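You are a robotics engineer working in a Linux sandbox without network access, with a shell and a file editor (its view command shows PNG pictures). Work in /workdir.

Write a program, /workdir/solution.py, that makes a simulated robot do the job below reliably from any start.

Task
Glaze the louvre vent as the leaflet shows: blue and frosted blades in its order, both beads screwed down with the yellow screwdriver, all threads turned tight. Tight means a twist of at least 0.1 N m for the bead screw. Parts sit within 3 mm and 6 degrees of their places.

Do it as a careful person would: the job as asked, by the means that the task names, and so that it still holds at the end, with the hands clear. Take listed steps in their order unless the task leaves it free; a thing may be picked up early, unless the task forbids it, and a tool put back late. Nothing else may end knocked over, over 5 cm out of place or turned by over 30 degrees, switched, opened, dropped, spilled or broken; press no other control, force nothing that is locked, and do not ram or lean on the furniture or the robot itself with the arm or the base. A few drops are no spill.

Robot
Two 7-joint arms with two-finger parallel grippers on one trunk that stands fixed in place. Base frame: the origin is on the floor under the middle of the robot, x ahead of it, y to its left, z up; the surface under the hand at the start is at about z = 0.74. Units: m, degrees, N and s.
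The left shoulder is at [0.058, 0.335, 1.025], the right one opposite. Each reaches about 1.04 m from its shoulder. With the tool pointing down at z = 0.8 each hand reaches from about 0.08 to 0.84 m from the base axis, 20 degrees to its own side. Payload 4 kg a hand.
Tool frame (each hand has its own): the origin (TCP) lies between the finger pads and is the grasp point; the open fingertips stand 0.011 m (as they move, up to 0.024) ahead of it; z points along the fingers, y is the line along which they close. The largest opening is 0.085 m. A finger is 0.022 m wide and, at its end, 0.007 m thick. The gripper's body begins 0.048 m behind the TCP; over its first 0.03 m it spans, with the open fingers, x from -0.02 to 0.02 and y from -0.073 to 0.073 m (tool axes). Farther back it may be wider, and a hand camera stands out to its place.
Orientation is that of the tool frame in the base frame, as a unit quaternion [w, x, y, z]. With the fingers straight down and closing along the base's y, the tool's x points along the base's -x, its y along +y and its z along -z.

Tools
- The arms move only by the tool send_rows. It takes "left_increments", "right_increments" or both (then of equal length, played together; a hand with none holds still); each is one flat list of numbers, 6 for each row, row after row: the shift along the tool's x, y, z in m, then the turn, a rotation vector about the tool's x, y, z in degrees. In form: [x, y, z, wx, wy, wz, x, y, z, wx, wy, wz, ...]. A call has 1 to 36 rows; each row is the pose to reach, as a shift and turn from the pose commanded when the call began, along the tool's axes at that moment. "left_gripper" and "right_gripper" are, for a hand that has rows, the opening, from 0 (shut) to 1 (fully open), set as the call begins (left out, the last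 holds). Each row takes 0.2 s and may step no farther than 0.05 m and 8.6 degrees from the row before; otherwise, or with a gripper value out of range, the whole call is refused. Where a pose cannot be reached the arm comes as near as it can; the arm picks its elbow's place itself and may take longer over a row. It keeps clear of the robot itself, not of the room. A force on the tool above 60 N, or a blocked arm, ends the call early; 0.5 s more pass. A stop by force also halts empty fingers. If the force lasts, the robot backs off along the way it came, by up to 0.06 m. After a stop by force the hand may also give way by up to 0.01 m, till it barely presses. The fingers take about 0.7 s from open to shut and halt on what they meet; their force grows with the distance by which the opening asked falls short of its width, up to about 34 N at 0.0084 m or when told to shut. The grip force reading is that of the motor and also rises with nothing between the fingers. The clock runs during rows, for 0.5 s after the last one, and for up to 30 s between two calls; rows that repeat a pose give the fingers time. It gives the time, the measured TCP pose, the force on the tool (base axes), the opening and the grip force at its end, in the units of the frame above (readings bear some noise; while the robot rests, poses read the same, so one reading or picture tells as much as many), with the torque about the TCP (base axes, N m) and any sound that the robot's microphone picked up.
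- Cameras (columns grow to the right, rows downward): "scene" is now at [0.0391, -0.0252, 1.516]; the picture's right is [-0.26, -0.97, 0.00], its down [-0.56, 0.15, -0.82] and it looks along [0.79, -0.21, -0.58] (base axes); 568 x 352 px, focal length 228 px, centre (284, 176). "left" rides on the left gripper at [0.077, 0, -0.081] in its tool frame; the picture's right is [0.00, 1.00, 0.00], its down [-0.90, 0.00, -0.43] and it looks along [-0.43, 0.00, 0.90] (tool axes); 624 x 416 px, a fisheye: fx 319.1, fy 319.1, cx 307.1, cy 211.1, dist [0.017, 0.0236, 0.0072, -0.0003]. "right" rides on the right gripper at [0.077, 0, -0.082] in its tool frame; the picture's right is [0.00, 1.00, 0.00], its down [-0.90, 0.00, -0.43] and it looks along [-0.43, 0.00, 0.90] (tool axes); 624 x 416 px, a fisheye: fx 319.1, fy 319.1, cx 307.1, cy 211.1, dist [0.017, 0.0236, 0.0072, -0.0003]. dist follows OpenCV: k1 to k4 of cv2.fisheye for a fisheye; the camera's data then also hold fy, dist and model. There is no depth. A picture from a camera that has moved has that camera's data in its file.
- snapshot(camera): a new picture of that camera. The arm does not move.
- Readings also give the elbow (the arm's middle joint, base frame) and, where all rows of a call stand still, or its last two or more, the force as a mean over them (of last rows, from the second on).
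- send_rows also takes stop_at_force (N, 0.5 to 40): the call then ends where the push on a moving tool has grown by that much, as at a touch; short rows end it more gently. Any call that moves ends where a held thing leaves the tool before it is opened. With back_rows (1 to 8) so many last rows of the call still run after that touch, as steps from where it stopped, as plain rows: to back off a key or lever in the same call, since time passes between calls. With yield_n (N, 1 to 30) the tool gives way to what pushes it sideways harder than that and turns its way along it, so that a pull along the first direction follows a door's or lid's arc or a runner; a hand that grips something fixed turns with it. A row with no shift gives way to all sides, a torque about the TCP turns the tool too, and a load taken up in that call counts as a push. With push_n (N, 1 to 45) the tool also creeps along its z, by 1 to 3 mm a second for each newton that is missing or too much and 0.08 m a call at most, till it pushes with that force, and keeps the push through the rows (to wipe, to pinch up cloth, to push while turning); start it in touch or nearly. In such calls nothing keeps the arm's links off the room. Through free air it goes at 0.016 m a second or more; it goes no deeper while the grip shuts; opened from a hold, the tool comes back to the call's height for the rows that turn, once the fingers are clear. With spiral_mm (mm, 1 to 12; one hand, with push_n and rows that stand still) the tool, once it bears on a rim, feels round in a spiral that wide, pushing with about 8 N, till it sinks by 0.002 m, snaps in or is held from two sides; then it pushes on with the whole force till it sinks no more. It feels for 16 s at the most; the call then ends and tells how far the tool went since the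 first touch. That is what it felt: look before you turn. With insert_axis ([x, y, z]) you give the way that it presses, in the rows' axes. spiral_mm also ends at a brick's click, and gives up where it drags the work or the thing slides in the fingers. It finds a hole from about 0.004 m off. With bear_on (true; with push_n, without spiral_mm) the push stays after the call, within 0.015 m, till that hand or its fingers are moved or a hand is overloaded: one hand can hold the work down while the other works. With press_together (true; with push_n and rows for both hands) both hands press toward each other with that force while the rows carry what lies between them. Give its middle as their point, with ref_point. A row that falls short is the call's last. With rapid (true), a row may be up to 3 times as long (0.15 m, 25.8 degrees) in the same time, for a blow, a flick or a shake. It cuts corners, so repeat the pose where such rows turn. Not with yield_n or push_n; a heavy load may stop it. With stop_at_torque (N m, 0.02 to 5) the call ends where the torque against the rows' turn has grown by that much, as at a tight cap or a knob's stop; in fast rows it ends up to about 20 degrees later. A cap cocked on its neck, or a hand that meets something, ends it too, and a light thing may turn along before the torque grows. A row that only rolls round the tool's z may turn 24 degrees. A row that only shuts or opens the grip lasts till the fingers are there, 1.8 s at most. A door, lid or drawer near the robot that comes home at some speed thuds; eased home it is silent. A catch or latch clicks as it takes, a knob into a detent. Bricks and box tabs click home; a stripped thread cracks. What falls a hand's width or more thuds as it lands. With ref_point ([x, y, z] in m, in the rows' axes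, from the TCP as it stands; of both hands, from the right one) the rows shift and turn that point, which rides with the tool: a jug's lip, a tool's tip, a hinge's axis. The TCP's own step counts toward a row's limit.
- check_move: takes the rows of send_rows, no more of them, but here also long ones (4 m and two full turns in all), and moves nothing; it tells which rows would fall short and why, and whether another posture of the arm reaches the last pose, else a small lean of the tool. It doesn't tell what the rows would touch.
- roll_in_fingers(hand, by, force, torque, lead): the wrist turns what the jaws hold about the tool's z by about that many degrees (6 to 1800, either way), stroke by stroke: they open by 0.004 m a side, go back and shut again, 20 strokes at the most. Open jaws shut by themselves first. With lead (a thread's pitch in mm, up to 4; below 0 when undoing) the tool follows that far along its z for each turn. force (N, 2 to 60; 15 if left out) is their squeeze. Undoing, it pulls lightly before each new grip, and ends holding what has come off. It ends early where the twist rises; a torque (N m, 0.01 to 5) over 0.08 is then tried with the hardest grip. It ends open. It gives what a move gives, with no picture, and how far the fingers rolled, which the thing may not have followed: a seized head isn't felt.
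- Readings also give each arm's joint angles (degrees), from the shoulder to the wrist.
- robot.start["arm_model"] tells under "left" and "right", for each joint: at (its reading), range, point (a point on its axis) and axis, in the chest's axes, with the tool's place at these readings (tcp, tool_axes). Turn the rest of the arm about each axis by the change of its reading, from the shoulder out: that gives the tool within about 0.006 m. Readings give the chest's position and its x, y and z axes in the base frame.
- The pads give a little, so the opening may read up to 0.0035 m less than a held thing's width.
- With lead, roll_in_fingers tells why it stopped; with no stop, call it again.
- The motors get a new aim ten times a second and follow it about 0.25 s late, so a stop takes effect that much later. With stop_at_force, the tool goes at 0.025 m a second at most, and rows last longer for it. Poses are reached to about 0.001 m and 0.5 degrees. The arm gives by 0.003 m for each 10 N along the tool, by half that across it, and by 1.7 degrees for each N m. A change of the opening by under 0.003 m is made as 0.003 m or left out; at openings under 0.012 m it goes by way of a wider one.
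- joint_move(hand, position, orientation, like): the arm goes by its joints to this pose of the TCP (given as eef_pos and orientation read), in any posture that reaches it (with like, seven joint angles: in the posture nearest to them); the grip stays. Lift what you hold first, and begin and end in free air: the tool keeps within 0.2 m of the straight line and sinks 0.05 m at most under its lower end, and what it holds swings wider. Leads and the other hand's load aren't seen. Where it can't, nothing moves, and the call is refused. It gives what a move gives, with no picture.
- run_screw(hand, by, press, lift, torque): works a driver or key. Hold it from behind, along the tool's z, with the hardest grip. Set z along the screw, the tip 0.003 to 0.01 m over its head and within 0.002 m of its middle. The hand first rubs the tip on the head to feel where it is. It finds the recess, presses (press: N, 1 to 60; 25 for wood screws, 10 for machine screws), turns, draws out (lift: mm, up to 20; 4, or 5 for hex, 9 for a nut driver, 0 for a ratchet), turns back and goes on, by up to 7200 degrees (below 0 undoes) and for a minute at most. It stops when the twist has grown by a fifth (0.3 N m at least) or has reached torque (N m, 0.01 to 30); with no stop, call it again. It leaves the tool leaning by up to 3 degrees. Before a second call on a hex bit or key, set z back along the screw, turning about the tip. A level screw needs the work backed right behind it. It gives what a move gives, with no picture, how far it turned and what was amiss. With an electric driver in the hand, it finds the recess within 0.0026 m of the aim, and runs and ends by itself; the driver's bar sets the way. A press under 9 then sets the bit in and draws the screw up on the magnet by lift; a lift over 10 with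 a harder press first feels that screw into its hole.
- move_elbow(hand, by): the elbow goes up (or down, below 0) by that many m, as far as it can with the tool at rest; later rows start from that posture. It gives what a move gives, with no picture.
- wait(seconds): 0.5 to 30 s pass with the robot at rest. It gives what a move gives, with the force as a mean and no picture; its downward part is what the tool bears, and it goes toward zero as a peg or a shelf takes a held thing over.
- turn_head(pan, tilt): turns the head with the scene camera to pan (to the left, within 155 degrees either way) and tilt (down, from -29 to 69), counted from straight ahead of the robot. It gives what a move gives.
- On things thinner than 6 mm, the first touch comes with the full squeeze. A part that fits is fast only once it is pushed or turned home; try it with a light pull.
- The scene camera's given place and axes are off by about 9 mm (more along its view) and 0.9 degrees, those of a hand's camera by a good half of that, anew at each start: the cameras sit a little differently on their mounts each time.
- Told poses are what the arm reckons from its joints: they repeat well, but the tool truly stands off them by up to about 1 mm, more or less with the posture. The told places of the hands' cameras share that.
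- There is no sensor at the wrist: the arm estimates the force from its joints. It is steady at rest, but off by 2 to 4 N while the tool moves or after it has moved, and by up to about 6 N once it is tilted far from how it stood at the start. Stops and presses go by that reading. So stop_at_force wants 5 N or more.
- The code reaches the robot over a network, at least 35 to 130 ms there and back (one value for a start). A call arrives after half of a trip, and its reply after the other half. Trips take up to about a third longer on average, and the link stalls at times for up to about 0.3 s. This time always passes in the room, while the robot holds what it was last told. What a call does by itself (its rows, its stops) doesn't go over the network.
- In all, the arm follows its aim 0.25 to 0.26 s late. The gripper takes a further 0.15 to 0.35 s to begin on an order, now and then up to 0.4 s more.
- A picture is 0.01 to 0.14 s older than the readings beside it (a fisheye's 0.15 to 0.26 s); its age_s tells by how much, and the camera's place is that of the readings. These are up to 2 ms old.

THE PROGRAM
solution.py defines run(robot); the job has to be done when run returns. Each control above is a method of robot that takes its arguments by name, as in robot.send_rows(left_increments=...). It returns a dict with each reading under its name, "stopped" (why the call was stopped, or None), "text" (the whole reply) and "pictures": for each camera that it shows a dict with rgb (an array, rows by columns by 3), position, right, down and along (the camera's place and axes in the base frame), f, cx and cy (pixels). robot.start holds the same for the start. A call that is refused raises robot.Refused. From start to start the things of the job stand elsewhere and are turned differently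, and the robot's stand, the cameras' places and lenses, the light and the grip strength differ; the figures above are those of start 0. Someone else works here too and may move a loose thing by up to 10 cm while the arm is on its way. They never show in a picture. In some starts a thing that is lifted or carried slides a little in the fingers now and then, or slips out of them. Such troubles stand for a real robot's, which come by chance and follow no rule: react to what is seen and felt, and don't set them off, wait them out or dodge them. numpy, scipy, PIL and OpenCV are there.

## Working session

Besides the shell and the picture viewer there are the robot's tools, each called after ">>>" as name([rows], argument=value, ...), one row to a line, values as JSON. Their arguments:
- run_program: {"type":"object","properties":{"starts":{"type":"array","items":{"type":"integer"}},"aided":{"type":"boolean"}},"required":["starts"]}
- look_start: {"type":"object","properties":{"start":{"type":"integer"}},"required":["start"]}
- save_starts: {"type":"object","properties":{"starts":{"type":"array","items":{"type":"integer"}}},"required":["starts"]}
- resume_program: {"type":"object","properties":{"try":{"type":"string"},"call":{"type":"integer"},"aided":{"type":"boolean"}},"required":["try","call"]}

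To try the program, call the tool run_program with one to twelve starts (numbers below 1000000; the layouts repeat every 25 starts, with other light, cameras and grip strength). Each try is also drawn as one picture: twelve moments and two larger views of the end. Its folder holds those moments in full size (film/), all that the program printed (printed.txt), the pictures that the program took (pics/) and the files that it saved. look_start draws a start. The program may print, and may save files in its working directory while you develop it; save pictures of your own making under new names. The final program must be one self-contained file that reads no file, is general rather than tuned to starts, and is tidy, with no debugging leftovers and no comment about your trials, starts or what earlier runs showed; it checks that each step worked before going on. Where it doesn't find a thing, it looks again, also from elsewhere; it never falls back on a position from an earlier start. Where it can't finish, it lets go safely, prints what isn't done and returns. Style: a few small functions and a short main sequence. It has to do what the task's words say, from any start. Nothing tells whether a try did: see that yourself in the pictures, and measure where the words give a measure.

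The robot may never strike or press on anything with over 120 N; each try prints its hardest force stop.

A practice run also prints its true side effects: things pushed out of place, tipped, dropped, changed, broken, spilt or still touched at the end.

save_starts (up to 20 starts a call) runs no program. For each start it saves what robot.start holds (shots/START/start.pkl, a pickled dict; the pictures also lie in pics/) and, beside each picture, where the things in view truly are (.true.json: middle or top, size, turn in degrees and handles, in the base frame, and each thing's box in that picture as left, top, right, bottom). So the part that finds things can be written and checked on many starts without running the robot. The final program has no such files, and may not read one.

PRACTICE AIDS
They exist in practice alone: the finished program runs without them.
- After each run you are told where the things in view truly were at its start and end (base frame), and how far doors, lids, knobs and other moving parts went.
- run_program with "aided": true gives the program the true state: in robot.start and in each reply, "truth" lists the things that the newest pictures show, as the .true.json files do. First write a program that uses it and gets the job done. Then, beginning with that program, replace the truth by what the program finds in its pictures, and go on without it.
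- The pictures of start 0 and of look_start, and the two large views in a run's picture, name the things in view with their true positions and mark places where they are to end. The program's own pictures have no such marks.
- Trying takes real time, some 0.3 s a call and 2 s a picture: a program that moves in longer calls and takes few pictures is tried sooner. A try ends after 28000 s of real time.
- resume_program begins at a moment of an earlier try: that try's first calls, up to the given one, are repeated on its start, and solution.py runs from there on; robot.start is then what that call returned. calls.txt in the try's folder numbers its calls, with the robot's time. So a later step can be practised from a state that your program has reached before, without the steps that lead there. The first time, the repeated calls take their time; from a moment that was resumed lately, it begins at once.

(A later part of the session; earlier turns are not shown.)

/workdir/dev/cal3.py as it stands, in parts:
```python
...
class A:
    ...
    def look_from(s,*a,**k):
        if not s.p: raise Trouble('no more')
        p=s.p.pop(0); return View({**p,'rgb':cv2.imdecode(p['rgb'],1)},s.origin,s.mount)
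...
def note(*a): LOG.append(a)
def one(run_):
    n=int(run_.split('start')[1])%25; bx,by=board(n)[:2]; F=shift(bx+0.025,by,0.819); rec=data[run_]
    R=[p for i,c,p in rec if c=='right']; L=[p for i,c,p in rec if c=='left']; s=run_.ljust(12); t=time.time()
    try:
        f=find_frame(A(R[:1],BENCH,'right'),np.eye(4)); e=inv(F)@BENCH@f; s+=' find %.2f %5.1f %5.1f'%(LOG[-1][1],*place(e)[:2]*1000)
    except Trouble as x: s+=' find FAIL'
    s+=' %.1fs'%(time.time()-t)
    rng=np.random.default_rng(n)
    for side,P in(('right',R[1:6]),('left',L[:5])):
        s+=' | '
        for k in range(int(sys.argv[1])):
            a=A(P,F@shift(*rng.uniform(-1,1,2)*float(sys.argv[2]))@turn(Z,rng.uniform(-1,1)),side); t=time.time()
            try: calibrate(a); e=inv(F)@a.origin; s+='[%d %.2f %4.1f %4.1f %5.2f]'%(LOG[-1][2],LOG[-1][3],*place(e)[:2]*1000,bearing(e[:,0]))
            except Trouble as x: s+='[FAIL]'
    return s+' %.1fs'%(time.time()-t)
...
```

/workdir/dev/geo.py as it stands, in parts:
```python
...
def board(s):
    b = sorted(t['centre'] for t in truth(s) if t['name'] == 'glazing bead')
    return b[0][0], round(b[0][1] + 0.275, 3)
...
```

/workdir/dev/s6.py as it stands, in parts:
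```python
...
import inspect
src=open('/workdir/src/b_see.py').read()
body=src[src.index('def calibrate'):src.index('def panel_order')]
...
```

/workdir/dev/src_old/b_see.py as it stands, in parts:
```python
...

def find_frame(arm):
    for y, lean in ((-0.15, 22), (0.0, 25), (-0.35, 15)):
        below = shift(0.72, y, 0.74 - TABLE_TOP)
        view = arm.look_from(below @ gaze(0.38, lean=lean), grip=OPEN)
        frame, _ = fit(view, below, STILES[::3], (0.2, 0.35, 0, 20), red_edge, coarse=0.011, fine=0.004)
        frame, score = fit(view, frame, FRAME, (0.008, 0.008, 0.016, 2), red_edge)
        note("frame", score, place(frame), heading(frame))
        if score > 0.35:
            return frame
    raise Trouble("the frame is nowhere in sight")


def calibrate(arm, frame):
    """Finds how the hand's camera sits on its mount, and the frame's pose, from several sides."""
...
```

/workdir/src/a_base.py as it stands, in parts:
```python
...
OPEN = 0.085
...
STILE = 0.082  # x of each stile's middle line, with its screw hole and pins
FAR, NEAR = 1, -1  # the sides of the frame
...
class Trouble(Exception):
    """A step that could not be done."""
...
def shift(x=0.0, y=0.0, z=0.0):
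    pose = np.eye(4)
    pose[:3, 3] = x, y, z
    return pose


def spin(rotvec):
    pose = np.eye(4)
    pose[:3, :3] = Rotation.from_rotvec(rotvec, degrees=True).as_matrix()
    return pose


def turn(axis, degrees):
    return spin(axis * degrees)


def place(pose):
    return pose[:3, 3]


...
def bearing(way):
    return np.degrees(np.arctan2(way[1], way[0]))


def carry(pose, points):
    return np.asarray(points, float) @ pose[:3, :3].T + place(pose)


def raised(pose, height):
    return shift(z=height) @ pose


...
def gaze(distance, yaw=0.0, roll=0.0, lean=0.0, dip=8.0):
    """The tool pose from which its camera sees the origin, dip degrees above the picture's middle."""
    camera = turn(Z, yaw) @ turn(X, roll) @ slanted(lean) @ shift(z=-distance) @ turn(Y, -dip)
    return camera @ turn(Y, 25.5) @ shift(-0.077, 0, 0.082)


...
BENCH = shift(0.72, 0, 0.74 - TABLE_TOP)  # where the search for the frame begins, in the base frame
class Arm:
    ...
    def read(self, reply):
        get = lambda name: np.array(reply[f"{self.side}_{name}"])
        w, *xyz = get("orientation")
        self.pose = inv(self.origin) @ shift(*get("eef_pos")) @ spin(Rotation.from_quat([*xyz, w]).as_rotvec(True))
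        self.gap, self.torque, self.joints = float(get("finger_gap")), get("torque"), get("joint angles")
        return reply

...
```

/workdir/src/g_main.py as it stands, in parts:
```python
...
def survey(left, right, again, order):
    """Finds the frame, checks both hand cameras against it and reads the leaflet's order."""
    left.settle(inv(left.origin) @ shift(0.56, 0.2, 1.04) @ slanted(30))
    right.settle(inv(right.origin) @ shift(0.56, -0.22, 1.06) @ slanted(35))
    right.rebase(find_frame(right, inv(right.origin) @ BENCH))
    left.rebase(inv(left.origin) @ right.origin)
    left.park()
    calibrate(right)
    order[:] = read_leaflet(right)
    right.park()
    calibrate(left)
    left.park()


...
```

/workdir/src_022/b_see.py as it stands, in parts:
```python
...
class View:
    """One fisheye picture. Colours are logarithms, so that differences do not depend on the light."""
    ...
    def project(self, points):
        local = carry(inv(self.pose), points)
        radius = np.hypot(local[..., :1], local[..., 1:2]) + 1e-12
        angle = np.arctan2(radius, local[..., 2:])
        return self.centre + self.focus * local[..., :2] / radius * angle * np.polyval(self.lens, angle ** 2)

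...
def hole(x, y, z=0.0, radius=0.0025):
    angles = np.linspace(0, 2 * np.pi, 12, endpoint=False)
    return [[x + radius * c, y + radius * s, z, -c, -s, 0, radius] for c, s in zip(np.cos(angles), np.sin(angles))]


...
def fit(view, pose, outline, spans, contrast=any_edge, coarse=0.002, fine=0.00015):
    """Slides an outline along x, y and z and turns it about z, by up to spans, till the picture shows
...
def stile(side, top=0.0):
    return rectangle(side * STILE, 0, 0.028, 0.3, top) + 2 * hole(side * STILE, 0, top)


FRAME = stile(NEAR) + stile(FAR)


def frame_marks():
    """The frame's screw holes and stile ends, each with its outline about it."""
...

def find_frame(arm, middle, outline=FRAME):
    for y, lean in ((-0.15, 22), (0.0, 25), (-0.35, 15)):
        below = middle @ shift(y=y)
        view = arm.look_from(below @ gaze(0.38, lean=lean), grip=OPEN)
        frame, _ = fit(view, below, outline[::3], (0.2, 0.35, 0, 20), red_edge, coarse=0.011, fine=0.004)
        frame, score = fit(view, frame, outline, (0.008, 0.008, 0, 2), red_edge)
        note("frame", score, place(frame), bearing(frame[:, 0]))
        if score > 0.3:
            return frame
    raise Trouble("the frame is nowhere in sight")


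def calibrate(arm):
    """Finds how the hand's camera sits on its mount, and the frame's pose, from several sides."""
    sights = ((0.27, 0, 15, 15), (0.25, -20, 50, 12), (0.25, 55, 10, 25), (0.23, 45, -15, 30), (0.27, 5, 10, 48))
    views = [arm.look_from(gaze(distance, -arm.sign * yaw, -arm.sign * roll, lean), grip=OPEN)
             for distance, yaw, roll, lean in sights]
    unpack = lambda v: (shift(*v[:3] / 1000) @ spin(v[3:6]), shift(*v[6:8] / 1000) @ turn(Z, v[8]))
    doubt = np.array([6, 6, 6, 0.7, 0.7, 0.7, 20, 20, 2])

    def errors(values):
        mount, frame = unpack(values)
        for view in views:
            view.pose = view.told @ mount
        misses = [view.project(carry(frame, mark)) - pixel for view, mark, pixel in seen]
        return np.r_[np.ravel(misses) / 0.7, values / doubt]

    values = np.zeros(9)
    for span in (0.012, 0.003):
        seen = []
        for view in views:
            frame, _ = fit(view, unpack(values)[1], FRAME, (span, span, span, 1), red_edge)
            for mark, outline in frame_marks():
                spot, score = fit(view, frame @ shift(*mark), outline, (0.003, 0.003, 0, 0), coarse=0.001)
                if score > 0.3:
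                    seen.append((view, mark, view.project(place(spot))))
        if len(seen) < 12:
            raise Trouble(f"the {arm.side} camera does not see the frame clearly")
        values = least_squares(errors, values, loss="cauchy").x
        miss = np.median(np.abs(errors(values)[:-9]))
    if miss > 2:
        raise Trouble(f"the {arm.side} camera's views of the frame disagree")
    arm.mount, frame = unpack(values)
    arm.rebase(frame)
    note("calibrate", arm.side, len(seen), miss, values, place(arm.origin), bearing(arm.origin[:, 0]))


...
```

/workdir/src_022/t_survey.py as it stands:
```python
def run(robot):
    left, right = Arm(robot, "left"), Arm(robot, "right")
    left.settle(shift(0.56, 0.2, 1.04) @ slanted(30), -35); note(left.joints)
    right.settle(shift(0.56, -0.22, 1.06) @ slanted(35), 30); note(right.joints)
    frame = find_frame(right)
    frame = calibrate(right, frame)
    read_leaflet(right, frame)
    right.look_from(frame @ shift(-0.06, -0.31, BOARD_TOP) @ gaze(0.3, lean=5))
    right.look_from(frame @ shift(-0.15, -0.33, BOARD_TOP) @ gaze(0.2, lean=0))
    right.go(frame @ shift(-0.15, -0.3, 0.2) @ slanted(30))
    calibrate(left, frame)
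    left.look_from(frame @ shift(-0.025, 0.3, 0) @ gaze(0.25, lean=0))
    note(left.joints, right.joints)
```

```bash
cd /workdir; cat > dev/ff2.py <<'EOF'
exec(open('/workdir/dev/lib.py').read())
from multiprocessing import Pool
cv2.setNumThreads(1)
data=pickle.load(open('/workdir/dev/cal.pkl','rb'))
HOLES=hole(-STILE,0)+hole(STILE,0)
def dark_edge(inside,outside): return np.tanh((inside-outside)[...,0]/0.8)
def one(run_):
    n=int(run_.split('start')[1])%25; bx,by=board(n)[:2]; F=shift(bx+0.025,by,0.819); rec=data[run_]
    R=[p for i,c,p in rec if c=='right']; p=R[0]; s=run_.ljust(12)
    v=View({**p,'rgb':cv2.imdecode(p['rgb'],1)},F,np.eye(4)); below=inv(F)@BENCH@shift(y=-0.15)
    f0,_=fit(v, below, FRAME[::3], (0.2, 0.35, 0, 20), red_edge, coarse=0.011, fine=0.004)
    s+=' c %5.1f %5.1f %4.1f'%(*place(f0)[:2]*1000,bearing(f0[:,0]))
    for out,sp,c in ((HOLES,(0.045,0.03,0.016,4),dark_edge),(HOLES,(0.045,0.03,0.016,4),any_edge)):
        t=time.time()
        f,sc=fit(v,f0,out,sp,c,coarse=0.0015,fine=0.0006)
        hs=fit(v,f,FRAME,(0.002,0.002,0.004,0.5),red_edge)[1]
        s+=' | %.2f %.2f %5.1f %5.1f %5.1f %4.1f %.1fs'%(sc,hs,*place(f)*1000,bearing(f[:,0]),time.time()-t)
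    return s
with Pool(2) as p:
    for s in p.imap(one,list(data)): print(s)
EOF
OMP_NUM_THREADS=1 python dev/ff2.py
```

```text
021_start1   c  -6.9   0.5  0.0 | 0.59 0.52  -6.4   3.0  -1.0  0.0 1.6s | 0.98 0.52  -6.4   3.0  -1.0  0.0 1.7s
021_start11  c  -4.3   0.6  0.0 | 0.53 0.50  -1.8   4.6  -1.7  0.3 1.4s | 0.96 0.50  -2.8   3.6   0.0  0.3 1.5s
021_start16  c   0.2   6.7  0.2 | 0.82 0.53  -0.3   1.8   2.0  0.5 1.4s | 1.00 0.53  -0.3   1.8   2.0  0.5 1.5s
021_start4   c  -0.0   0.0  0.0 | 0.62 0.49  -0.5   2.0   2.0  0.0 1.4s | 0.98 0.49  -1.0   2.0   2.7  0.0 1.6s
022_start1   c  -6.9  -3.1  0.0 | 0.59 0.52  -5.9   2.9  -0.7  0.0 1.4s | 0.98 0.52  -5.9   2.9  -1.0  0.0 1.5s
022_start11  c  -4.3   0.6  0.0 | 0.55 0.50  -1.8   3.6  -0.7  0.0 1.4s | 0.97 0.50  -1.8   4.0  -1.0  0.0 1.5s
022_start13  c   3.6  -0.5  1.2 | 0.62 0.33   7.9  10.0 -19.0  0.2 1.5s | 0.99 0.48   4.1   1.5   2.7  0.8 1.7s
022_start18  c   2.8   6.7 -1.0 | 0.42 0.49   2.3   3.3   1.0  0.0 1.6s | 0.93 0.49   2.3   3.3   1.0  0.0 1.7s
022_start22  c  -0.0   0.6  0.0 | 0.55 0.38   4.0  12.5 -19.0 -0.3 1.5s | 0.98 0.50   0.5   1.6   1.7  0.7 1.5s
022_start4   c  -0.0   3.6  0.0 | 0.62 0.47  -1.0   1.6   2.7  0.0 1.5s | 0.98 0.47  -1.0   1.6   2.7  0.0 1.5s
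022_start7   c  -0.0   5.7  0.0 | 0.52 0.45   2.0   3.7  -2.0  0.3 1.4s | 0.95 0.45   1.5   3.7  -1.0  0.3 1.6s
022_start9   c   9.9  -8.8  0.0 | 0.61 0.31  12.9  -2.3 -13.0 -1.0 1.4s | 0.98 0.47   5.4  -7.3  10.0 -0.3 1.6s
027_start27  c   3.4  10.2 -1.0 | 0.80 0.53   5.4   7.7   1.7  0.0 1.4s | 1.00 0.53   5.9   8.2   0.7  0.0 1.4s
027_start28  c  -1.0  -2.6  0.0 | 0.50 0.46   1.5  -1.6   1.0  0.3 1.4s | 0.94 0.46   1.0  -1.6   2.0  0.3 1.5s
027_start30  c  -0.0  -1.6  1.0 | 0.81 0.48  -1.0  -1.6   6.0  0.3 1.5s | 1.00 0.48  -1.5  -2.1   7.0  0.3 1.6s
027_start33  c -14.8 -24.7 -1.0 | 0.67 0.54  -0.5  -6.0 -19.0 -0.7 1.5s | 0.99 0.53  -1.0  -6.5 -18.0 -0.7 1.5s
027_start35  c  -4.3   5.7 -1.2 | 0.70 0.48   1.2   4.6  -7.3 -0.5 1.4s | 1.00 0.48   1.2   4.6  -7.0 -0.5 1.5s
027_start37  c  -6.9  -2.6 -1.2 | 0.56 0.48  -1.8   0.3  -7.3 -0.2 1.4s | 0.97 0.48  -2.3   0.3  -6.3 -0.2 1.5s
027_start39  c  -1.0   2.1  0.0 | 0.82 0.48  -1.5  -0.9   3.7  0.0 1.5s | 1.00 0.48  -2.5  -1.4   4.6  0.0 1.6s
027_start40  c   2.6   1.0  0.0 | 0.66 0.47  -2.9  -1.5   9.7  0.0 1.5s | 0.99 0.47  -1.9  -1.5   8.7  0.0 1.6s
027_start42  c   3.6  -6.8  0.0 | 0.65 0.49   4.6  -1.3  -2.0  0.3 1.5s | 0.99 0.49   4.1  -2.3  -1.0  0.3 1.6s
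027_start44  c   0.1   5.1 -1.0 | 0.63 0.43   0.6   1.6   2.0  0.3 1.5s | 0.99 0.43   0.6   1.6   2.0  0.3 1.7s
027_start45  c -28.3  11.9  0.0 | 0.67 0.47  -2.8   4.4   7.0  0.3 1.6s | 0.99 0.47  -3.3   4.0   8.0  0.3 1.6s
027_start48  c  -3.3  -4.1  0.0 | 0.70 0.48  -5.3  -2.6   6.3  0.0 1.5s | 0.99 0.48  -5.3  -2.6   6.3  0.0 1.5s
```

```bash
cd /workdir; grep -E "calibrate" runs/027_*/notes.txt | sed 's/runs.027_//; s/.notes.txt//'; grep -B2 "stroke tight" runs/027_*/notes.txt | grep twist | awk '{print $1,$2,$3,$4}' | sed 's/runs.027_//; s/.notes.txt//' | tr '\n' ';' | fold -w 220
```

```text
start27:[38|16] calibrate right 29 0.4088 [  5.6085   3.0737  -2.0535  -0.0483   0.3654  -0.058   -3.6988 -10.3073   0.357 ] [0.7204 0.0002 0.819 ] -0.2046
start27:[67|30] calibrate left 29 0.3439 [  3.3289   2.5597  -1.7257   0.2754   0.3863  -0.0158  -4.2915 -10.6535   0.3967] [ 0.7198 -0.0001  0.819 ] -0.1648
start28:[37|16] calibrate right 29 0.3787 [-2.7969  0.8699 -0.2364 -0.1121  0.0544  0.1014 -0.2838  1.8372 -0.0455] [ 0.77   -0.0998  0.819 ] 0.0729
start28:[64|30] calibrate left 29 0.3926 [-0.1536 -2.0409 -3.8836  0.2083  0.1108 -0.2636 -1.3512  0.7568 -0.4093] [ 0.7689 -0.1009  0.819 ] -0.291
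start30:[36|16] calibrate right 29 0.6137 [-2.7753 -1.8737  6.8417 -0.1069  0.0648 -0.0094  1.784   3.5474 -0.2191] [ 0.722  -0.0491  0.819 ] 0.1501
start30:[64|30] calibrate left 29 0.4916 [ 0.189  -3.9442 -9.7596 -0.1402 -0.0722  0.0834 -0.0638  3.1208 -0.6655] [ 0.7202 -0.0495  0.819 ] -0.2963
start33:[37|16] calibrate right 22 1.4116 [ 0.3454 -0.4797 -6.4321  0.882  -1.0707  0.5022  9.0094 20.7529 -0.3542] [0.7152 0.0456 0.819 ] -0.5135
start33:[101|46] calibrate right 29 0.3392 [ -1.2883   0.6568 -13.8532   0.8645  -0.5642   0.065   -1.8717   2.9611   0.3052] [0.7195 0.0483 0.819 ] -0.209
start33:[129|60] calibrate left 29 0.3512 [-4.993   5.4663  1.1324  0.3495 -0.4071  0.1075 -0.6747  4.2755  0.1268] [0.7207 0.0496 0.819 ] -0.3874
start35:[38|16] calibrate right 29 0.3229 [ 5.1182  0.273  -7.1682  0.2694  0.0401 -0.2821  2.6944 -6.429   0.5964] [ 0.7699 -0.0505  0.819 ] -0.0986
start35:[65|30] calibrate left 29 0.5612 [ 3.2921  6.6457 -2.0543  0.1425  0.6285  0.7454  0.2865 -5.1787  0.8609] [ 0.7675 -0.0492  0.819 ] 0.1658
start37:[38|16] calibrate right 29 0.3666 [-1.337  -3.2705 -7.8386  0.0614  0.2563 -0.5593  4.2661 -2.6398  0.3931] [ 0.7197 -0.0998  0.819 ] 0.2217
start37:[68|30] calibrate left 29 0.4263 [-3.7107 -2.6118  8.8825 -0.5018 -0.2967  0.2978  5.2021 -3.0864  0.1987] [ 0.7206 -0.1002  0.819 ] 0.0274
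start39:[38|16] calibrate right 29 0.3576 [-1.2965 -1.9821  2.5607 -0.0553  0.0924  0.0463  1.9359  2.2116 -0.3449] [ 0.7707 -0.0502  0.819 ] -0.0579
start39:[67|30] calibrate left 29 0.3552 [ 0.0946  0.1157  2.8246 -0.011  -0.3492  0.6456  2.9818  2.6065 -0.3254] [ 0.7718 -0.0498  0.819 ] -0.0383
start40:[38|16] calibrate right 29 0.3509 [-2.1881 -1.4298  7.7163 -0.1626  0.1431  0.0391 -1.5353  2.9618 -0.0902] [ 0.77   -0.1003  0.819 ] -0.0902
start40:[67|30] calibrate left 29 0.4215 [ 1.615  -0.5855  1.5585 -0.1394  0.3713  0.1488 -2.087   3.5227 -0.2306] [ 0.7694 -0.0998  0.819 ] -0.2306
start42:[39|16] calibrate right 29 0.3288 [-2.4733  4.417  -4.2759  0.0112  0.2367  0.1061 -2.7051  4.7434 -0.0667] [0.7199 0.0491 0.819 ] 0.028
start42:[68|30] calibrate left 29 0.362 [ 1.626  -3.1637 -5.411   0.1396  0.1721  0.7298 -3.0155  4.756  -0.5043] [0.7196 0.0491 0.819 ] -0.4096
start44:[38|16] calibrate right 29 0.3138 [ 0.8178  1.7746  0.6674  0.0598 -0.0362  0.0693 -0.8417 -0.2238 -0.1615] [ 0.7191 -0.0492  0.819 ] 0.1823
start44:[67|30] calibrate left 29 0.6311 [-1.4293 -4.3116  6.4445  0.1827  0.7253  0.0098  0.9453  0.4623 -0.3167] [ 0.7209 -0.0485  0.819 ] 0.0271
start45:[38|16] calibrate right 19 1.0335 [ 0.137  -7.7437 -0.1255 -1.0138  0.2242 -0.2003  5.3686 -9.5687  0.7658] [ 0.6963 -0.0973  0.819 ] 0.6711
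start45:[68|30] calibrate left 22 1.3852 [  6.2281  -4.0991  -5.7724  -0.1728   0.5205   0.0972  -0.3443 -15.5338  -0.3612] [ 0.6906 -0.1032  0.819 ] -0.4559
start48:[36|16] calibrate right 29 0.8044 [-2.2304 -4.8341  7.7524  0.0886  0.1268 -1.4635  5.1409  3.5993  1.2229] [0.7214 0.0005 0.819 ] 1.4152
start48:[66|30] calibrate left 29 0.7671 [-4.7116  2.9895 -3.8259  0.0421  0.9684  0.1348  2.7274  3.1445 -0.3432] [0.719  0.0001 0.819 ] -0.1508
start27-[731|461] twist 0.6038 0.82;start27-[732|462] twist 0.7248 0.9;start27-[935|602] twist 0.4522 0.5;start27-[936|603] twist 0.5255 0.64;start28-[666|432] twist 0.8806 1.13;start28-[667|433] twist 0.9188 1.32;start2
8-[864|571] twist 0.6643 0.91;start28-[865|572] twist 0.6764 0.93;start30-[711|443] twist 0.3493 0.26;start30-[712|444] twist 0.4541 0.24;start30-[941|597] twist 0.3383 0.12;start30-[942|598] twist 0.4323 0.33;start33-[8
56|552] twist 0.459 0.18;start33-[858|553] twist 0.5087 0.3;start33-[1100|727] twist 0.3172 0.39;start33-[1101|728] twist 0.3753 0.25;start35-[703|431] twist 0.8766 0.88;start35-[704|432] twist 0.9412 1.13;start35-[953|6
03] twist 0.482 0.63;start35-[953|604] twist 0.7929 0.96;start37-[697|420] twist 0.6113 0.88;start37-[698|421] twist 0.5059 0.64;start37-[907|558] twist 0.6183 0.88;start37-[908|559] twist 0.7813 1.09;start39-[684|440] t
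wist 0.4531 0.44;start39-[684|441] twist 0.6641 0.57;start39-[879|578] twist 0.2556 0.24;start39-[880|579] twist 0.2057 -0.05;start40-[718|464] twist 0.354 0.36;start40-[719|465] twist 0.4781 0.45;start40-[773|504] twist
 0.1148 -0.01;start40-[774|505] twist 0.1122 -0.14;start40-[926|611] twist 0.4617 0.54;start40-[927|612] twist 0.4504 0.55;start42-[851|530] twist 0.2553 0.15;start42-[852|531] twist 0.24 0.05;start42-[1117|715] twist 0.
1473 -0.03;start42-[1118|716] twist 0.5935 0.45;start44-[699|450] twist 0.4498 0.7;start44-[699|451] twist 0.4117 0.52;start44-[797|529] twist 0.0113 -0.12;start44-[798|530] twist 0.0448 0.04;start44-[804|536] twist 0.08
49 0.03;start44-[805|537] twist -0.0038 0.04;start44-[993|668] twist 0.3132 0.17;start44-[994|669] twist 0.5982 0.62;start48-[888|574] twist 0.4226 0.38;start48-[889|575] twist 0.6912 0.69;start48-[1130|735] twist 0.2659
 0.25;start48-[1130|736] twist 0.326 0.26;
```

```bash
cd /workdir; cat > dev/tw.py <<'EOF'
import sys,re
for f in sys.argv[1:]:
    print(f); tw=[]; h=None; idle=None; line=''
    for l in open(f):
        m=re.search(r'\] see (-?\d+) \S+ \[\s*(\S+)\s+(\S+?)\s*\]',l)
        if m: h=m.group(3)
        m=re.search(r'twist (\S+) (\S+) (\S+)',l)
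        if m: tw.append(float(m.group(1)))
        m=re.search(r'stroke (\w+) \[(.*)\]',l)
        if m:
            new=[float(x) for x in m.group(2).split()]
            if idle is None: idle=tw[:3]; tw=tw[3:]
            d=[t-idle[min(i,2)] for i,t in enumerate(tw)] if m.group(1)!='tight' else [t-idle[min(i,len(tw)-2)] for i,t in enumerate(tw)]
            line+=' h%s %s%s;'%(h,' '.join('%d'%round(x*100) for x in d),{'None':'','tight':' T','astray':' A'}[m.group(1)]); tw=[]; idle=new
        if '] tight' in l or ('TROUBLE' in l and 'tighten' in l): print('  ',line,'END',h); line=''; idle=None; tw=[]
EOF
python dev/tw.py runs/027_start{39,40,42,44,48,33,30}/notes.txt
```

```text
runs/027_start39/notes.txt
    h6.8 -23 -6 -2; h6.4 8 14 5; h6.6 10 7 10; h6. 0 19 8; h5.6 -7 -22 -4; h5.6 5 -14 -2; h5.8 1 12 -3; h5.6 0 1 -1; h5.4 1 2 0; h5. 0 -11 -10; h5.4 8 -2 13; h5.2 -23 A; h5.6 -12 4 -9; h5.2 -11 1 13; h5. -13 -16 -8; h4.4 18 2 7; h4.2 0 -6 7; h4. 0 -5 17; h4. 47 68 T; END 4.6
    h7.4 16 -3 -26; h7.2 11 7 13; h6.6 11 9 -3; h6.4 -3 0 -2; h6.6 7 4 5; h6.4 -8 -13 3; h6.2 -1 0 14; h6. 6 -5 -21; h6. -3 15 -12; h6. 9 13 7; h6. 7 -11 2; h5.8 7 -3 0; h5.6 0 -14 -3; h5.4 -9 -15 -20; h5.4 7 15 -11; h5.2 -8 10 12; h5.2 30 25 T; END 5.
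runs/027_start40/notes.txt
    h5.8 -6 -22 -9; h5.2 -9 5 -4; h5.4 -8 -7 1; h5.2 7 8 4; h4.6 -2 0 2; h4.4 9 8 -5; h4.4 -2 -3 -4; h4.4 9 -3 9; h4.4 -5 10 -7; h4. 4 -10 2; h4.4 -6 -10 -9; h3.8 2 11 4; h3.8 0 0 -4; h3.6 -13 -7 -8; h3.2 -17 -3 -3; h2.8 8 3 22; h3. -5 -17 -1; h3. 12 12 10; h2.8 0 -2 -2; h3. 44 57 T; END 3.2
    h6.6 23 -2 23; h6.2 25 8 9; h6.2 27 27 T; h6.2 4 10 6; h6.2 26 -4 -5 22; h6. 17 17 1; h5.4 4 -11 2; h5.4 -2 -16 -7; h5.2 -1 2 -6; h5.2 -9 -1 4; h4.8 12 9 11; h4.6 2 3 4; h4.6 8 -12 -27; h4.6 -30 -4 -8; h4.2 7 3 -1; h3.8 6 6 15; h3.6 3 -12 7; h3.4 5 54 53 T; END 3.6
runs/027_start42/notes.txt
    h6.2 3 -19 0; h6.2 15 -8 -5; h5.8 0 -2 5; h5.8 -16 7 -5; h5.8 2 3 -4; h5.4 -7 -16 -11; h5.4 -3 1 13; h5. -10 -22 -12; h4.8 -8 1 -4; h5. -6 -2 -10; h4.8 -4 0 10; h4.6 7 13 3; h4.2 -2 11 7; h4. -4 -13 -8; h3.8 0 1 -16; h4. -12 -6 7; h3.6 -8 18 36 34 T; END 3.4
    h5.8 -13 A; h7.2 -7 -16 -22; h6.4 -14 -3 -2; h6.6 -3 -15 -12; h6.4 0 4 -2; h6.4 10 -5 -2; h6.4 -16 A; h6.2 5 4 -4; h5.8 -9 9 -9; h5.6 -1 -11 -16; h5.4 -12 -10 2; h5.6 9 8 -8; h5.4 -5 -18 -4; h5. -15 -7 0; h4.8 2 -7 14; h5. -4 12 -1; h4.6 -12 -9 -7; h4.4 13 11 13; h4.4 -2 11 -5 A; h4.6 6 -5 -2; h4. 21 63 A; h4.4 -9 27 71 T; END 4.4
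runs/027_start44/notes.txt
    h6.2 6 8 -5; h6. -2 -14 -7; h5.6 -6 A; h6.4 -6 -8 1; h5.6 4 -18 7; h5.4 -11 A; h5.6 20 1 9; h5.4 -1 1 -13; h4.8 -2 A; h5.2 6 6 -2; h4.6 -19 2 -6; h4.4 -3 -4 13; h4.6 6 7 12; h4. -13 -7 10; h3.8 6 -14 -12; h3.6 0 -3 -11; h3.2 -3 -2 8; h3.2 -1 -1 -19; h2.8 12 10 6; h2.6 -6 37 33 T; END 2.8
    h6.6 11 A; h6.6 25 A; h7. 23 A; h7.2 32 A; h6.6 19 A; h6.8 26 8 13 1; h7.2 27 30 T; h6.8 34 25 T; h6.8 22 6 13; h6.8 22 21 4; h6.4 10 2 -2; h6.2 6 11 5; h6. 7 A; h5.8 8 6 2; h6. 10 -1 2; h5.8 7 -6 5; h5.8 -7 9 8; h5.6 -8 -3 -6; h5.4 -6 -1 5; h5.2 3 24 13; h5. -1 -15 -19; h5. 2 A; h4.6 0 7 -4; h4.4 2 -9 9; h4. -2 -6 -6; h3.8 4 17 29 58 T; END 3.6
runs/027_start48/notes.txt
    h6.6 11 15 6; h6.6 13 -9 13 A; h6.2 -4 -4 A; h6.6 1 A; h6.2 -4 11 -17; h6. 17 A; h6.4 11 5 21; h5.8 13 -9 -3; h6. -12 9 8; h5.6 13 8 18; h5.2 -4 -13 2; h5.2 19 4 2; h5.2 3 9 3; h5. -12 A; h5.6 0 13 19; h4.8 -5 6 -6; h4.6 -16 -17 1; h4.8 22 4 -11; h4.2 -5 -7 -5 A; h4.6 6 4 -3 A; h4.2 -10 -6 16 A; h4.4 43 70 T; END 3.6
    h7. -8 -6 -8 A; h6.8 4 -6 5; h6.4 2 -4 3; h6.2 5 -2 -2; h5.8 27 22 0 4; h6. 8 7 1; h5.6 -11 -12 -20; h5.2 10 1 -2; h5.2 2 -1 6; h5. 13 8 -3; h4.8 -4 4 -3; h4.4 1 0 14; h4.6 -16 A; h4.8 4 -8 -9; h4.4 -3 0 -4; h4.2 5 -2 2; h3.8 3 -13 14; h3.6 -10 A; h4.2 26 32 T; END 4.
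runs/027_start33/notes.txt
    h6.6 20 47 29 24; h6.2 6 17 -6; h6. 11 24 -16; h5.8 3 2 7; h5.6 19 10 13; h5.6 2 7 1; h5.6 8 -4 9 A; h5.6 -11 -1 -8; h5.4 4 17 22; h5.2 24 -2 16; h5. -4 -4 -3 A; h5.8 5 -10 -6 A; h5. -9 -8 -11 A; h4.4 -10 -2 -10; h5. -10 2 3 A; h4.8 5 16 10 A; h4.8 22 23 19; h3.6 4 A; h4.2 -12 3 42 47 T; END 4.
    h6.8 -13 22 -17; h7. 0 -4 20; h6.8 -8 10 14 A; h6.8 18 1 5 A; h6.6 9 3 10; h6.2 -10 A; h6.4 11 -4 1; h6.2 1 0 -19; h5.4 8 10 11; h6. 6 -2 -12; h5.6 -9 -17 -7; h5.4 -4 2 -10; h5.2 -13 1 5; h5.4 2 A; h5.4 -8 1 -1; h5.2 -1 -20 9; h5. -10 A; h4.8 16 1 7; h4.6 13 3 -5; h4.2 -16 2 34 40 T; END 4.2
runs/027_start30/notes.txt
    h6.4 27 7 2 0; h6. -6 -11 -13; h6. 8 -4 -10; h5.8 16 13 -1; h5.8 16 4 -12; h5.2 3 -1 -9; h5.4 14 6 -6; h5. -6 -7 10; h5. 9 0 7; h4.8 -7 2 4; h4.8 -2 -9 -16; h4.6 10 0 12; h4.4 -7 3 -4; h4.2 -4 -16 -10; h4. -2 -2 6; h4. 10 -7 3; h3.8 -8 6 -11; h3.4 -4 9 43 53 T; END 3.4
    h6.8 21 17 -3; h6.8 10 14 -15; h6.8 -7 15 0; h6.4 8 -5 4; h6.4 12 4 7; h6.2 -11 7 -5; h6. 3 4 -10; h5.8 -16 -2 -24; h5.6 12 -15 1; h5.4 0 -1 -1; h5.4 -21 3 6; h5.2 13 6 4; h5. 5 -9 -5; h4.6 -1 -3 -10; h4.6 15 -1 6; h4.4 6 4 7; h3.8 -10 9 -2; h3.8 -3 A; h4.2 42 52 T; END 4.
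```

```bash
cd /workdir; cat > dev/cal4.py <<'EOF'
exec(open('/workdir/dev/lib.py').read())
from multiprocessing import Pool
cv2.setNumThreads(1)
data=pickle.load(open('/workdir/dev/cal.pkl','rb'))
def marks(views,frame0,span):
    seen=[]
    for view in views:
        frame, _ = fit(view, frame0, FRAME, (span, span, span, 1), red_edge)
        for mark, outline in frame_marks():
            spot, score = fit(view, frame @ shift(*mark), outline, (0.003, 0.003, 0, 0), coarse=0.001)
            if score > 0.3: seen.append((view, mark, view.project(place(spot))))
    return seen
def one(run_):
    n=int(run_.split('start')[1])%25; bx,by=board(n)[:2]; F=shift(bx+0.025,by,0.819); rec=data[run_]
    R=[p for i,c,p in rec if c=='right']; L=[p for i,c,p in rec if c=='left']; s=run_.ljust(12)
    for P in (R[1:6],L[:5]):
        views=[View({**p,'rgb':cv2.imdecode(p['rgb'],1)},F,np.eye(4)) for p in P]
        f0=views[0].focus.copy(); c0=views[0].centre.copy(); l0=list(views[0].lens)
        unpack = lambda v: (shift(*v[:3] / 1000) @ spin(v[3:6]), shift(*v[6:8] / 1000) @ turn(Z, v[8]))
        def errors(values,doubt):
            mount, frame = unpack(values)
            for view in views:
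                view.pose = view.told @ mount; view.focus=f0*(1+values[9]/100); view.centre=c0+values[10:12]; view.lens=np.array(l0)+[0,0,0,values[12]/100,0]
            misses = [view.project(carry(frame, mark)) - pixel for view, mark, pixel in seen]
            return np.r_[np.ravel(misses) / 0.7, values / doubt]
        values=np.zeros(13); d0=np.array([6,6,6,.7,.7,.7,20,20,2,1e-3,1e-3,1e-3,1e-3])
        for span in (0.016,0.004,0.002):
            seen=marks(views,unpack(values)[1],span)
            values=least_squares(errors,values,loss='cauchy',args=(d0,)).x; miss=np.median(np.abs(errors(values,d0)[:-13]))
        s+=' | %d %.2f yaw %5.2f'%(len(seen),miss,values[8])
        for extra in ([2,1e-3,1e-3,1e-3],[2,4,4,2]):
            d=np.r_[d0[:9],extra]
            v=least_squares(errors,values,loss='cauchy',args=(d,)).x; miss=np.median(np.abs(errors(v,d)[:-13]))
            s+=' > %.2f yaw %5.2f z %5.1f f %5.2f'%(miss,v[8],v[2],v[9])
        s+=' c %4.1f %4.1f k %4.1f'%tuple(v[10:])
    return s
with Pool(2) as p:
    for s in p.imap(one,[k for k in data if k.startswith('027')]): print(s)
EOF
time OMP_NUM_THREADS=1 python dev/cal4.py
```

```text
027_start27  | 29 0.41 yaw -0.22 > 0.40 yaw -0.20 z  -1.0 f -0.40 > 0.39 yaw -0.21 z  -1.3 f -0.32 c -1.7  0.3 k -0.0 | 29 0.29 yaw -0.11 > 0.28 yaw -0.17 z  -0.7 f -0.42 > 0.28 yaw -0.19 z  -0.7 f -0.47 c -0.9 -0.0 k  0.2
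027_start28  | 29 0.39 yaw  0.02 > 0.36 yaw  0.02 z   1.8 f -0.72 > 0.29 yaw  0.04 z   2.3 f -0.72 c -0.3  1.6 k -0.5 | 29 0.37 yaw -0.30 > 0.41 yaw -0.25 z  -5.3 f  0.49 > 0.37 yaw -0.26 z  -5.2 f  0.48 c -0.6 -0.1 k -0.1
027_start30  | 29 0.69 yaw  0.15 > 0.59 yaw  0.12 z   5.3 f  0.60 > 0.57 yaw  0.11 z   5.2 f  0.60 c -0.0 -0.1 k  0.1 | 29 0.49 yaw -0.29 > 0.53 yaw -0.30 z  -9.5 f -0.13 > 0.51 yaw -0.30 z  -9.2 f -0.14 c -0.6 -0.2 k -0.3
027_start33  | 29 0.33 yaw -0.35 > 0.34 yaw -0.33 z -14.0 f -0.18 > 0.32 yaw -0.28 z -13.8 f -0.04 c  0.4 -0.2 k -0.7 | 29 0.24 yaw -0.36 > 0.23 yaw -0.36 z   1.3 f -0.04 > 0.26 yaw -0.36 z   1.7 f -0.06 c -0.1 -0.0 k -0.3
027_start35  | 29 0.35 yaw -0.15 > 0.34 yaw -0.17 z  -8.6 f  0.52 > 0.34 yaw -0.17 z  -8.6 f  0.55 c -0.5  0.3 k -0.2 | 29 0.53 yaw  0.22 > 0.49 yaw  0.01 z  -0.7 f -0.52 > 0.49 yaw  0.01 z  -0.5 f -0.58 c -2.4  0.1 k -0.0
027_start37  | 29 0.34 yaw  0.23 > 0.31 yaw  0.25 z  -5.7 f -0.75 > 0.29 yaw  0.26 z  -5.1 f -0.75 c -1.1  1.4 k -0.6 | 29 0.37 yaw  0.01 > 0.36 yaw -0.02 z   9.2 f -0.17 > 0.36 yaw -0.02 z   9.3 f -0.11 c  0.4 -0.4 k -0.3
027_start39  | 29 0.33 yaw  0.14 > 0.33 yaw  0.13 z   2.7 f  0.03 > 0.35 yaw  0.15 z   3.0 f  0.07 c -1.0  0.2 k -0.4 | 29 0.33 yaw -0.01 > 0.33 yaw -0.04 z   4.8 f -0.70 > 0.32 yaw -0.02 z   5.0 f -0.62 c  1.0  1.0 k -0.5
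027_start40  | 29 0.29 yaw -0.03 > 0.37 yaw  0.01 z  10.0 f -0.78 > 0.30 yaw  0.01 z  10.5 f -0.86 c -1.6  0.9 k -0.3 | 29 0.43 yaw -0.22 > 0.38 yaw -0.29 z   3.5 f -0.73 > 0.36 yaw -0.29 z   3.9 f -0.80 c -1.3  0.3 k -0.2
027_start42  | 29 0.32 yaw  0.02 > 0.25 yaw  0.02 z  -2.1 f -0.74 > 0.20 yaw  0.04 z  -1.7 f -0.67 c -1.6  0.4 k -0.7 | 29 0.35 yaw -0.51 > 0.32 yaw -0.52 z  -5.2 f -0.10 > 0.34 yaw -0.51 z  -4.8 f -0.14 c -0.7  0.8 k -0.2
027_start44  | 29 0.29 yaw  0.25 > 0.29 yaw  0.28 z   1.5 f -0.30 > 0.25 yaw  0.29 z   1.7 f -0.25 c -0.5  0.8 k -0.4 | 29 0.64 yaw  0.04 > 0.64 yaw  0.04 z   5.3 f  0.38 > 0.59 yaw  0.07 z   6.2 f  0.23 c -2.7  1.3 k -0.5
027_start45  | 29 0.31 yaw -0.16 > 0.28 yaw -0.16 z   8.0 f -0.22 > 0.29 yaw -0.14 z   8.2 f -0.17 c -1.4 -0.1 k -0.3 | 29 0.37 yaw -0.27 > 0.31 yaw -0.31 z  -1.8 f -0.49 > 0.32 yaw -0.32 z  -1.6 f -0.48 c -0.7  0.3 k -0.2
027_start48  | 29 0.70 yaw  0.83 > 0.70 yaw  0.84 z   8.2 f -0.06 > 0.70 yaw  0.90 z   8.9 f -0.05 c -0.8  0.8 k -0.8 | 29 0.82 yaw -0.16 > 0.78 yaw -0.18 z  -1.3 f -0.89 > 0.67 yaw -0.20 z  -1.1 f -1.09 c -3.3  0.3 k  0.5
real	2m33.627s
user	4m45.107s
sys	0m15.210s
```

```bash
cd /workdir; python - <<'EOF'
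import re
p='src/b_see.py'; s=open(p).read()
s=s.replace('''FRAME = stile(NEAR) + stile(FAR)
''','''FRAME, FRAME_HOLES = stile(NEAR) + stile(FAR), hole(-STILE, 0) + hole(STILE, 0)
''')
old=s[s.index('def find_frame'):s.index('def calibrate')]
new='''def find_frame(arm):
    """Roughly by its outline, then by its two screw holes."""
    for y, lean in ((-0.15, 22), (0.0, 25), (-0.35, 15)):
        view = arm.look_from(shift(y=y) @ gaze(0.38, lean=lean), grip=OPEN)
        frame, _ = fit(view, shift(y=y), FRAME[::3], (0.2, 0.35, 0, 20), red_edge, coarse=0.011, fine=0.004)
        frame, score = fit(view, frame, FRAME_HOLES, (0.045, 0.03, 0.02, 4), coarse=0.0015, fine=0.0006)
        note("frame", score, place(frame), bearing(frame[:, 0]))
        if score > 0.8 and fit(view, frame, FRAME, (0.002, 0.002, 0.004, 0.5), red_edge)[1] > 0.28:
            return raised(frame, -frame[2, 3])
    raise Trouble("the frame is nowhere in sight")


'''
s=s.replace(old,new)
s=s.replace("for span in (0.012, 0.003):","for span in (0.016, 0.004, 0.002):")
s=s.replace('''        miss = np.median(np.abs(errors(values)[:-9]))
    if miss > 2:
''','''        miss = np.median(np.abs(errors(values)[:-9]))
    if len(seen) < 26 or miss > 1.2:
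        note("calibrate BAD", len(seen), miss, values)
''')
open(p,'w').write(s)
p='src/g_main.py'; s=open(p).read()
s=s.replace("find_frame(right, inv(right.origin) @ BENCH)","find_frame(right)")
open(p,'w').write(s)
p='dev/cal3.py'; s=open(p).read()
s=s.replace("find_frame(A(R[:1],BENCH,'right'),np.eye(4))","find_frame(A(R[:1],BENCH,'right'))").replace("Pool(8)","Pool(2)")
open(p,'w').write(s)
EOF
(OMP_NUM_THREADS=1 python dev/cal3.py 1 0.012 > /tmp/cal3.txt 2>&1 &) ; for n in 42 48 33; do echo == $n; grep -n -E "TROUBLE|STOP.*(left the|slid|lost)|MISS" runs/027_start$n/notes.txt | cut -c1-220; done
```

```text
== 42
15:[128|64] STOP stopped in row 5 (left hand): the held thing left the tool; the commanded pose is now the measured one
16:[128|64] TROUBLE blade 2 stopped in row 5 (left hand): the held thing left the tool; the commanded pose is now the measured one
63:[328|195] STOP stopped in row 6 (right hand): the held thing left the tool; the commanded pose is now the measured one
64:[328|195] TROUBLE far bead stopped in row 6 (right hand): the held thing left the tool; the commanded pose is now the measured one
78:[392|236] STOP stopped in row 6 (right hand): the held thing left the tool; the commanded pose is now the measured one
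79:[392|236] TROUBLE near bead stopped in row 6 (right hand): the held thing left the tool; the commanded pose is now the measured one
105:[539|333] MISS right [ 0.0004  0.0186 -0.002 ] [ 9.8816 -0.1086  4.5613] [  -5.1   25.   -57.4  145.    97.3   34.3 -138.3]
107:[540|334] MISS right [ 0.0003  0.0187 -0.0021] [9.7843 0.0311 4.5191] [ -11.6   32.   -69.6  144.8   95.3   44.1 -136.8]
109:[541|335] MISS right [ 0.0005  0.0179 -0.0025] [9.3366 0.1329 4.4011] [ -15.9   44.3  -83.6  145.1   93.6   60.1 -136.3]
110:[541|335] TROUBLE near screw the right hand cannot reach its place
== 48
120:[495|316] TROUBLE near screw the screw does not go into its hole
== 33
5:[64|30] TROUBLE reading the leaflet the left camera's views of the frame disagree
19:[189|94] STOP stopped in row 5 (left hand): the held thing left the tool; the commanded pose is now the measured one
20:[189|94] TROUBLE blade 2 stopped in row 5 (left hand): the held thing left the tool; the commanded pose is now the measured one
107:[506|321] TROUBLE near screw the screw is no longer where it was
```

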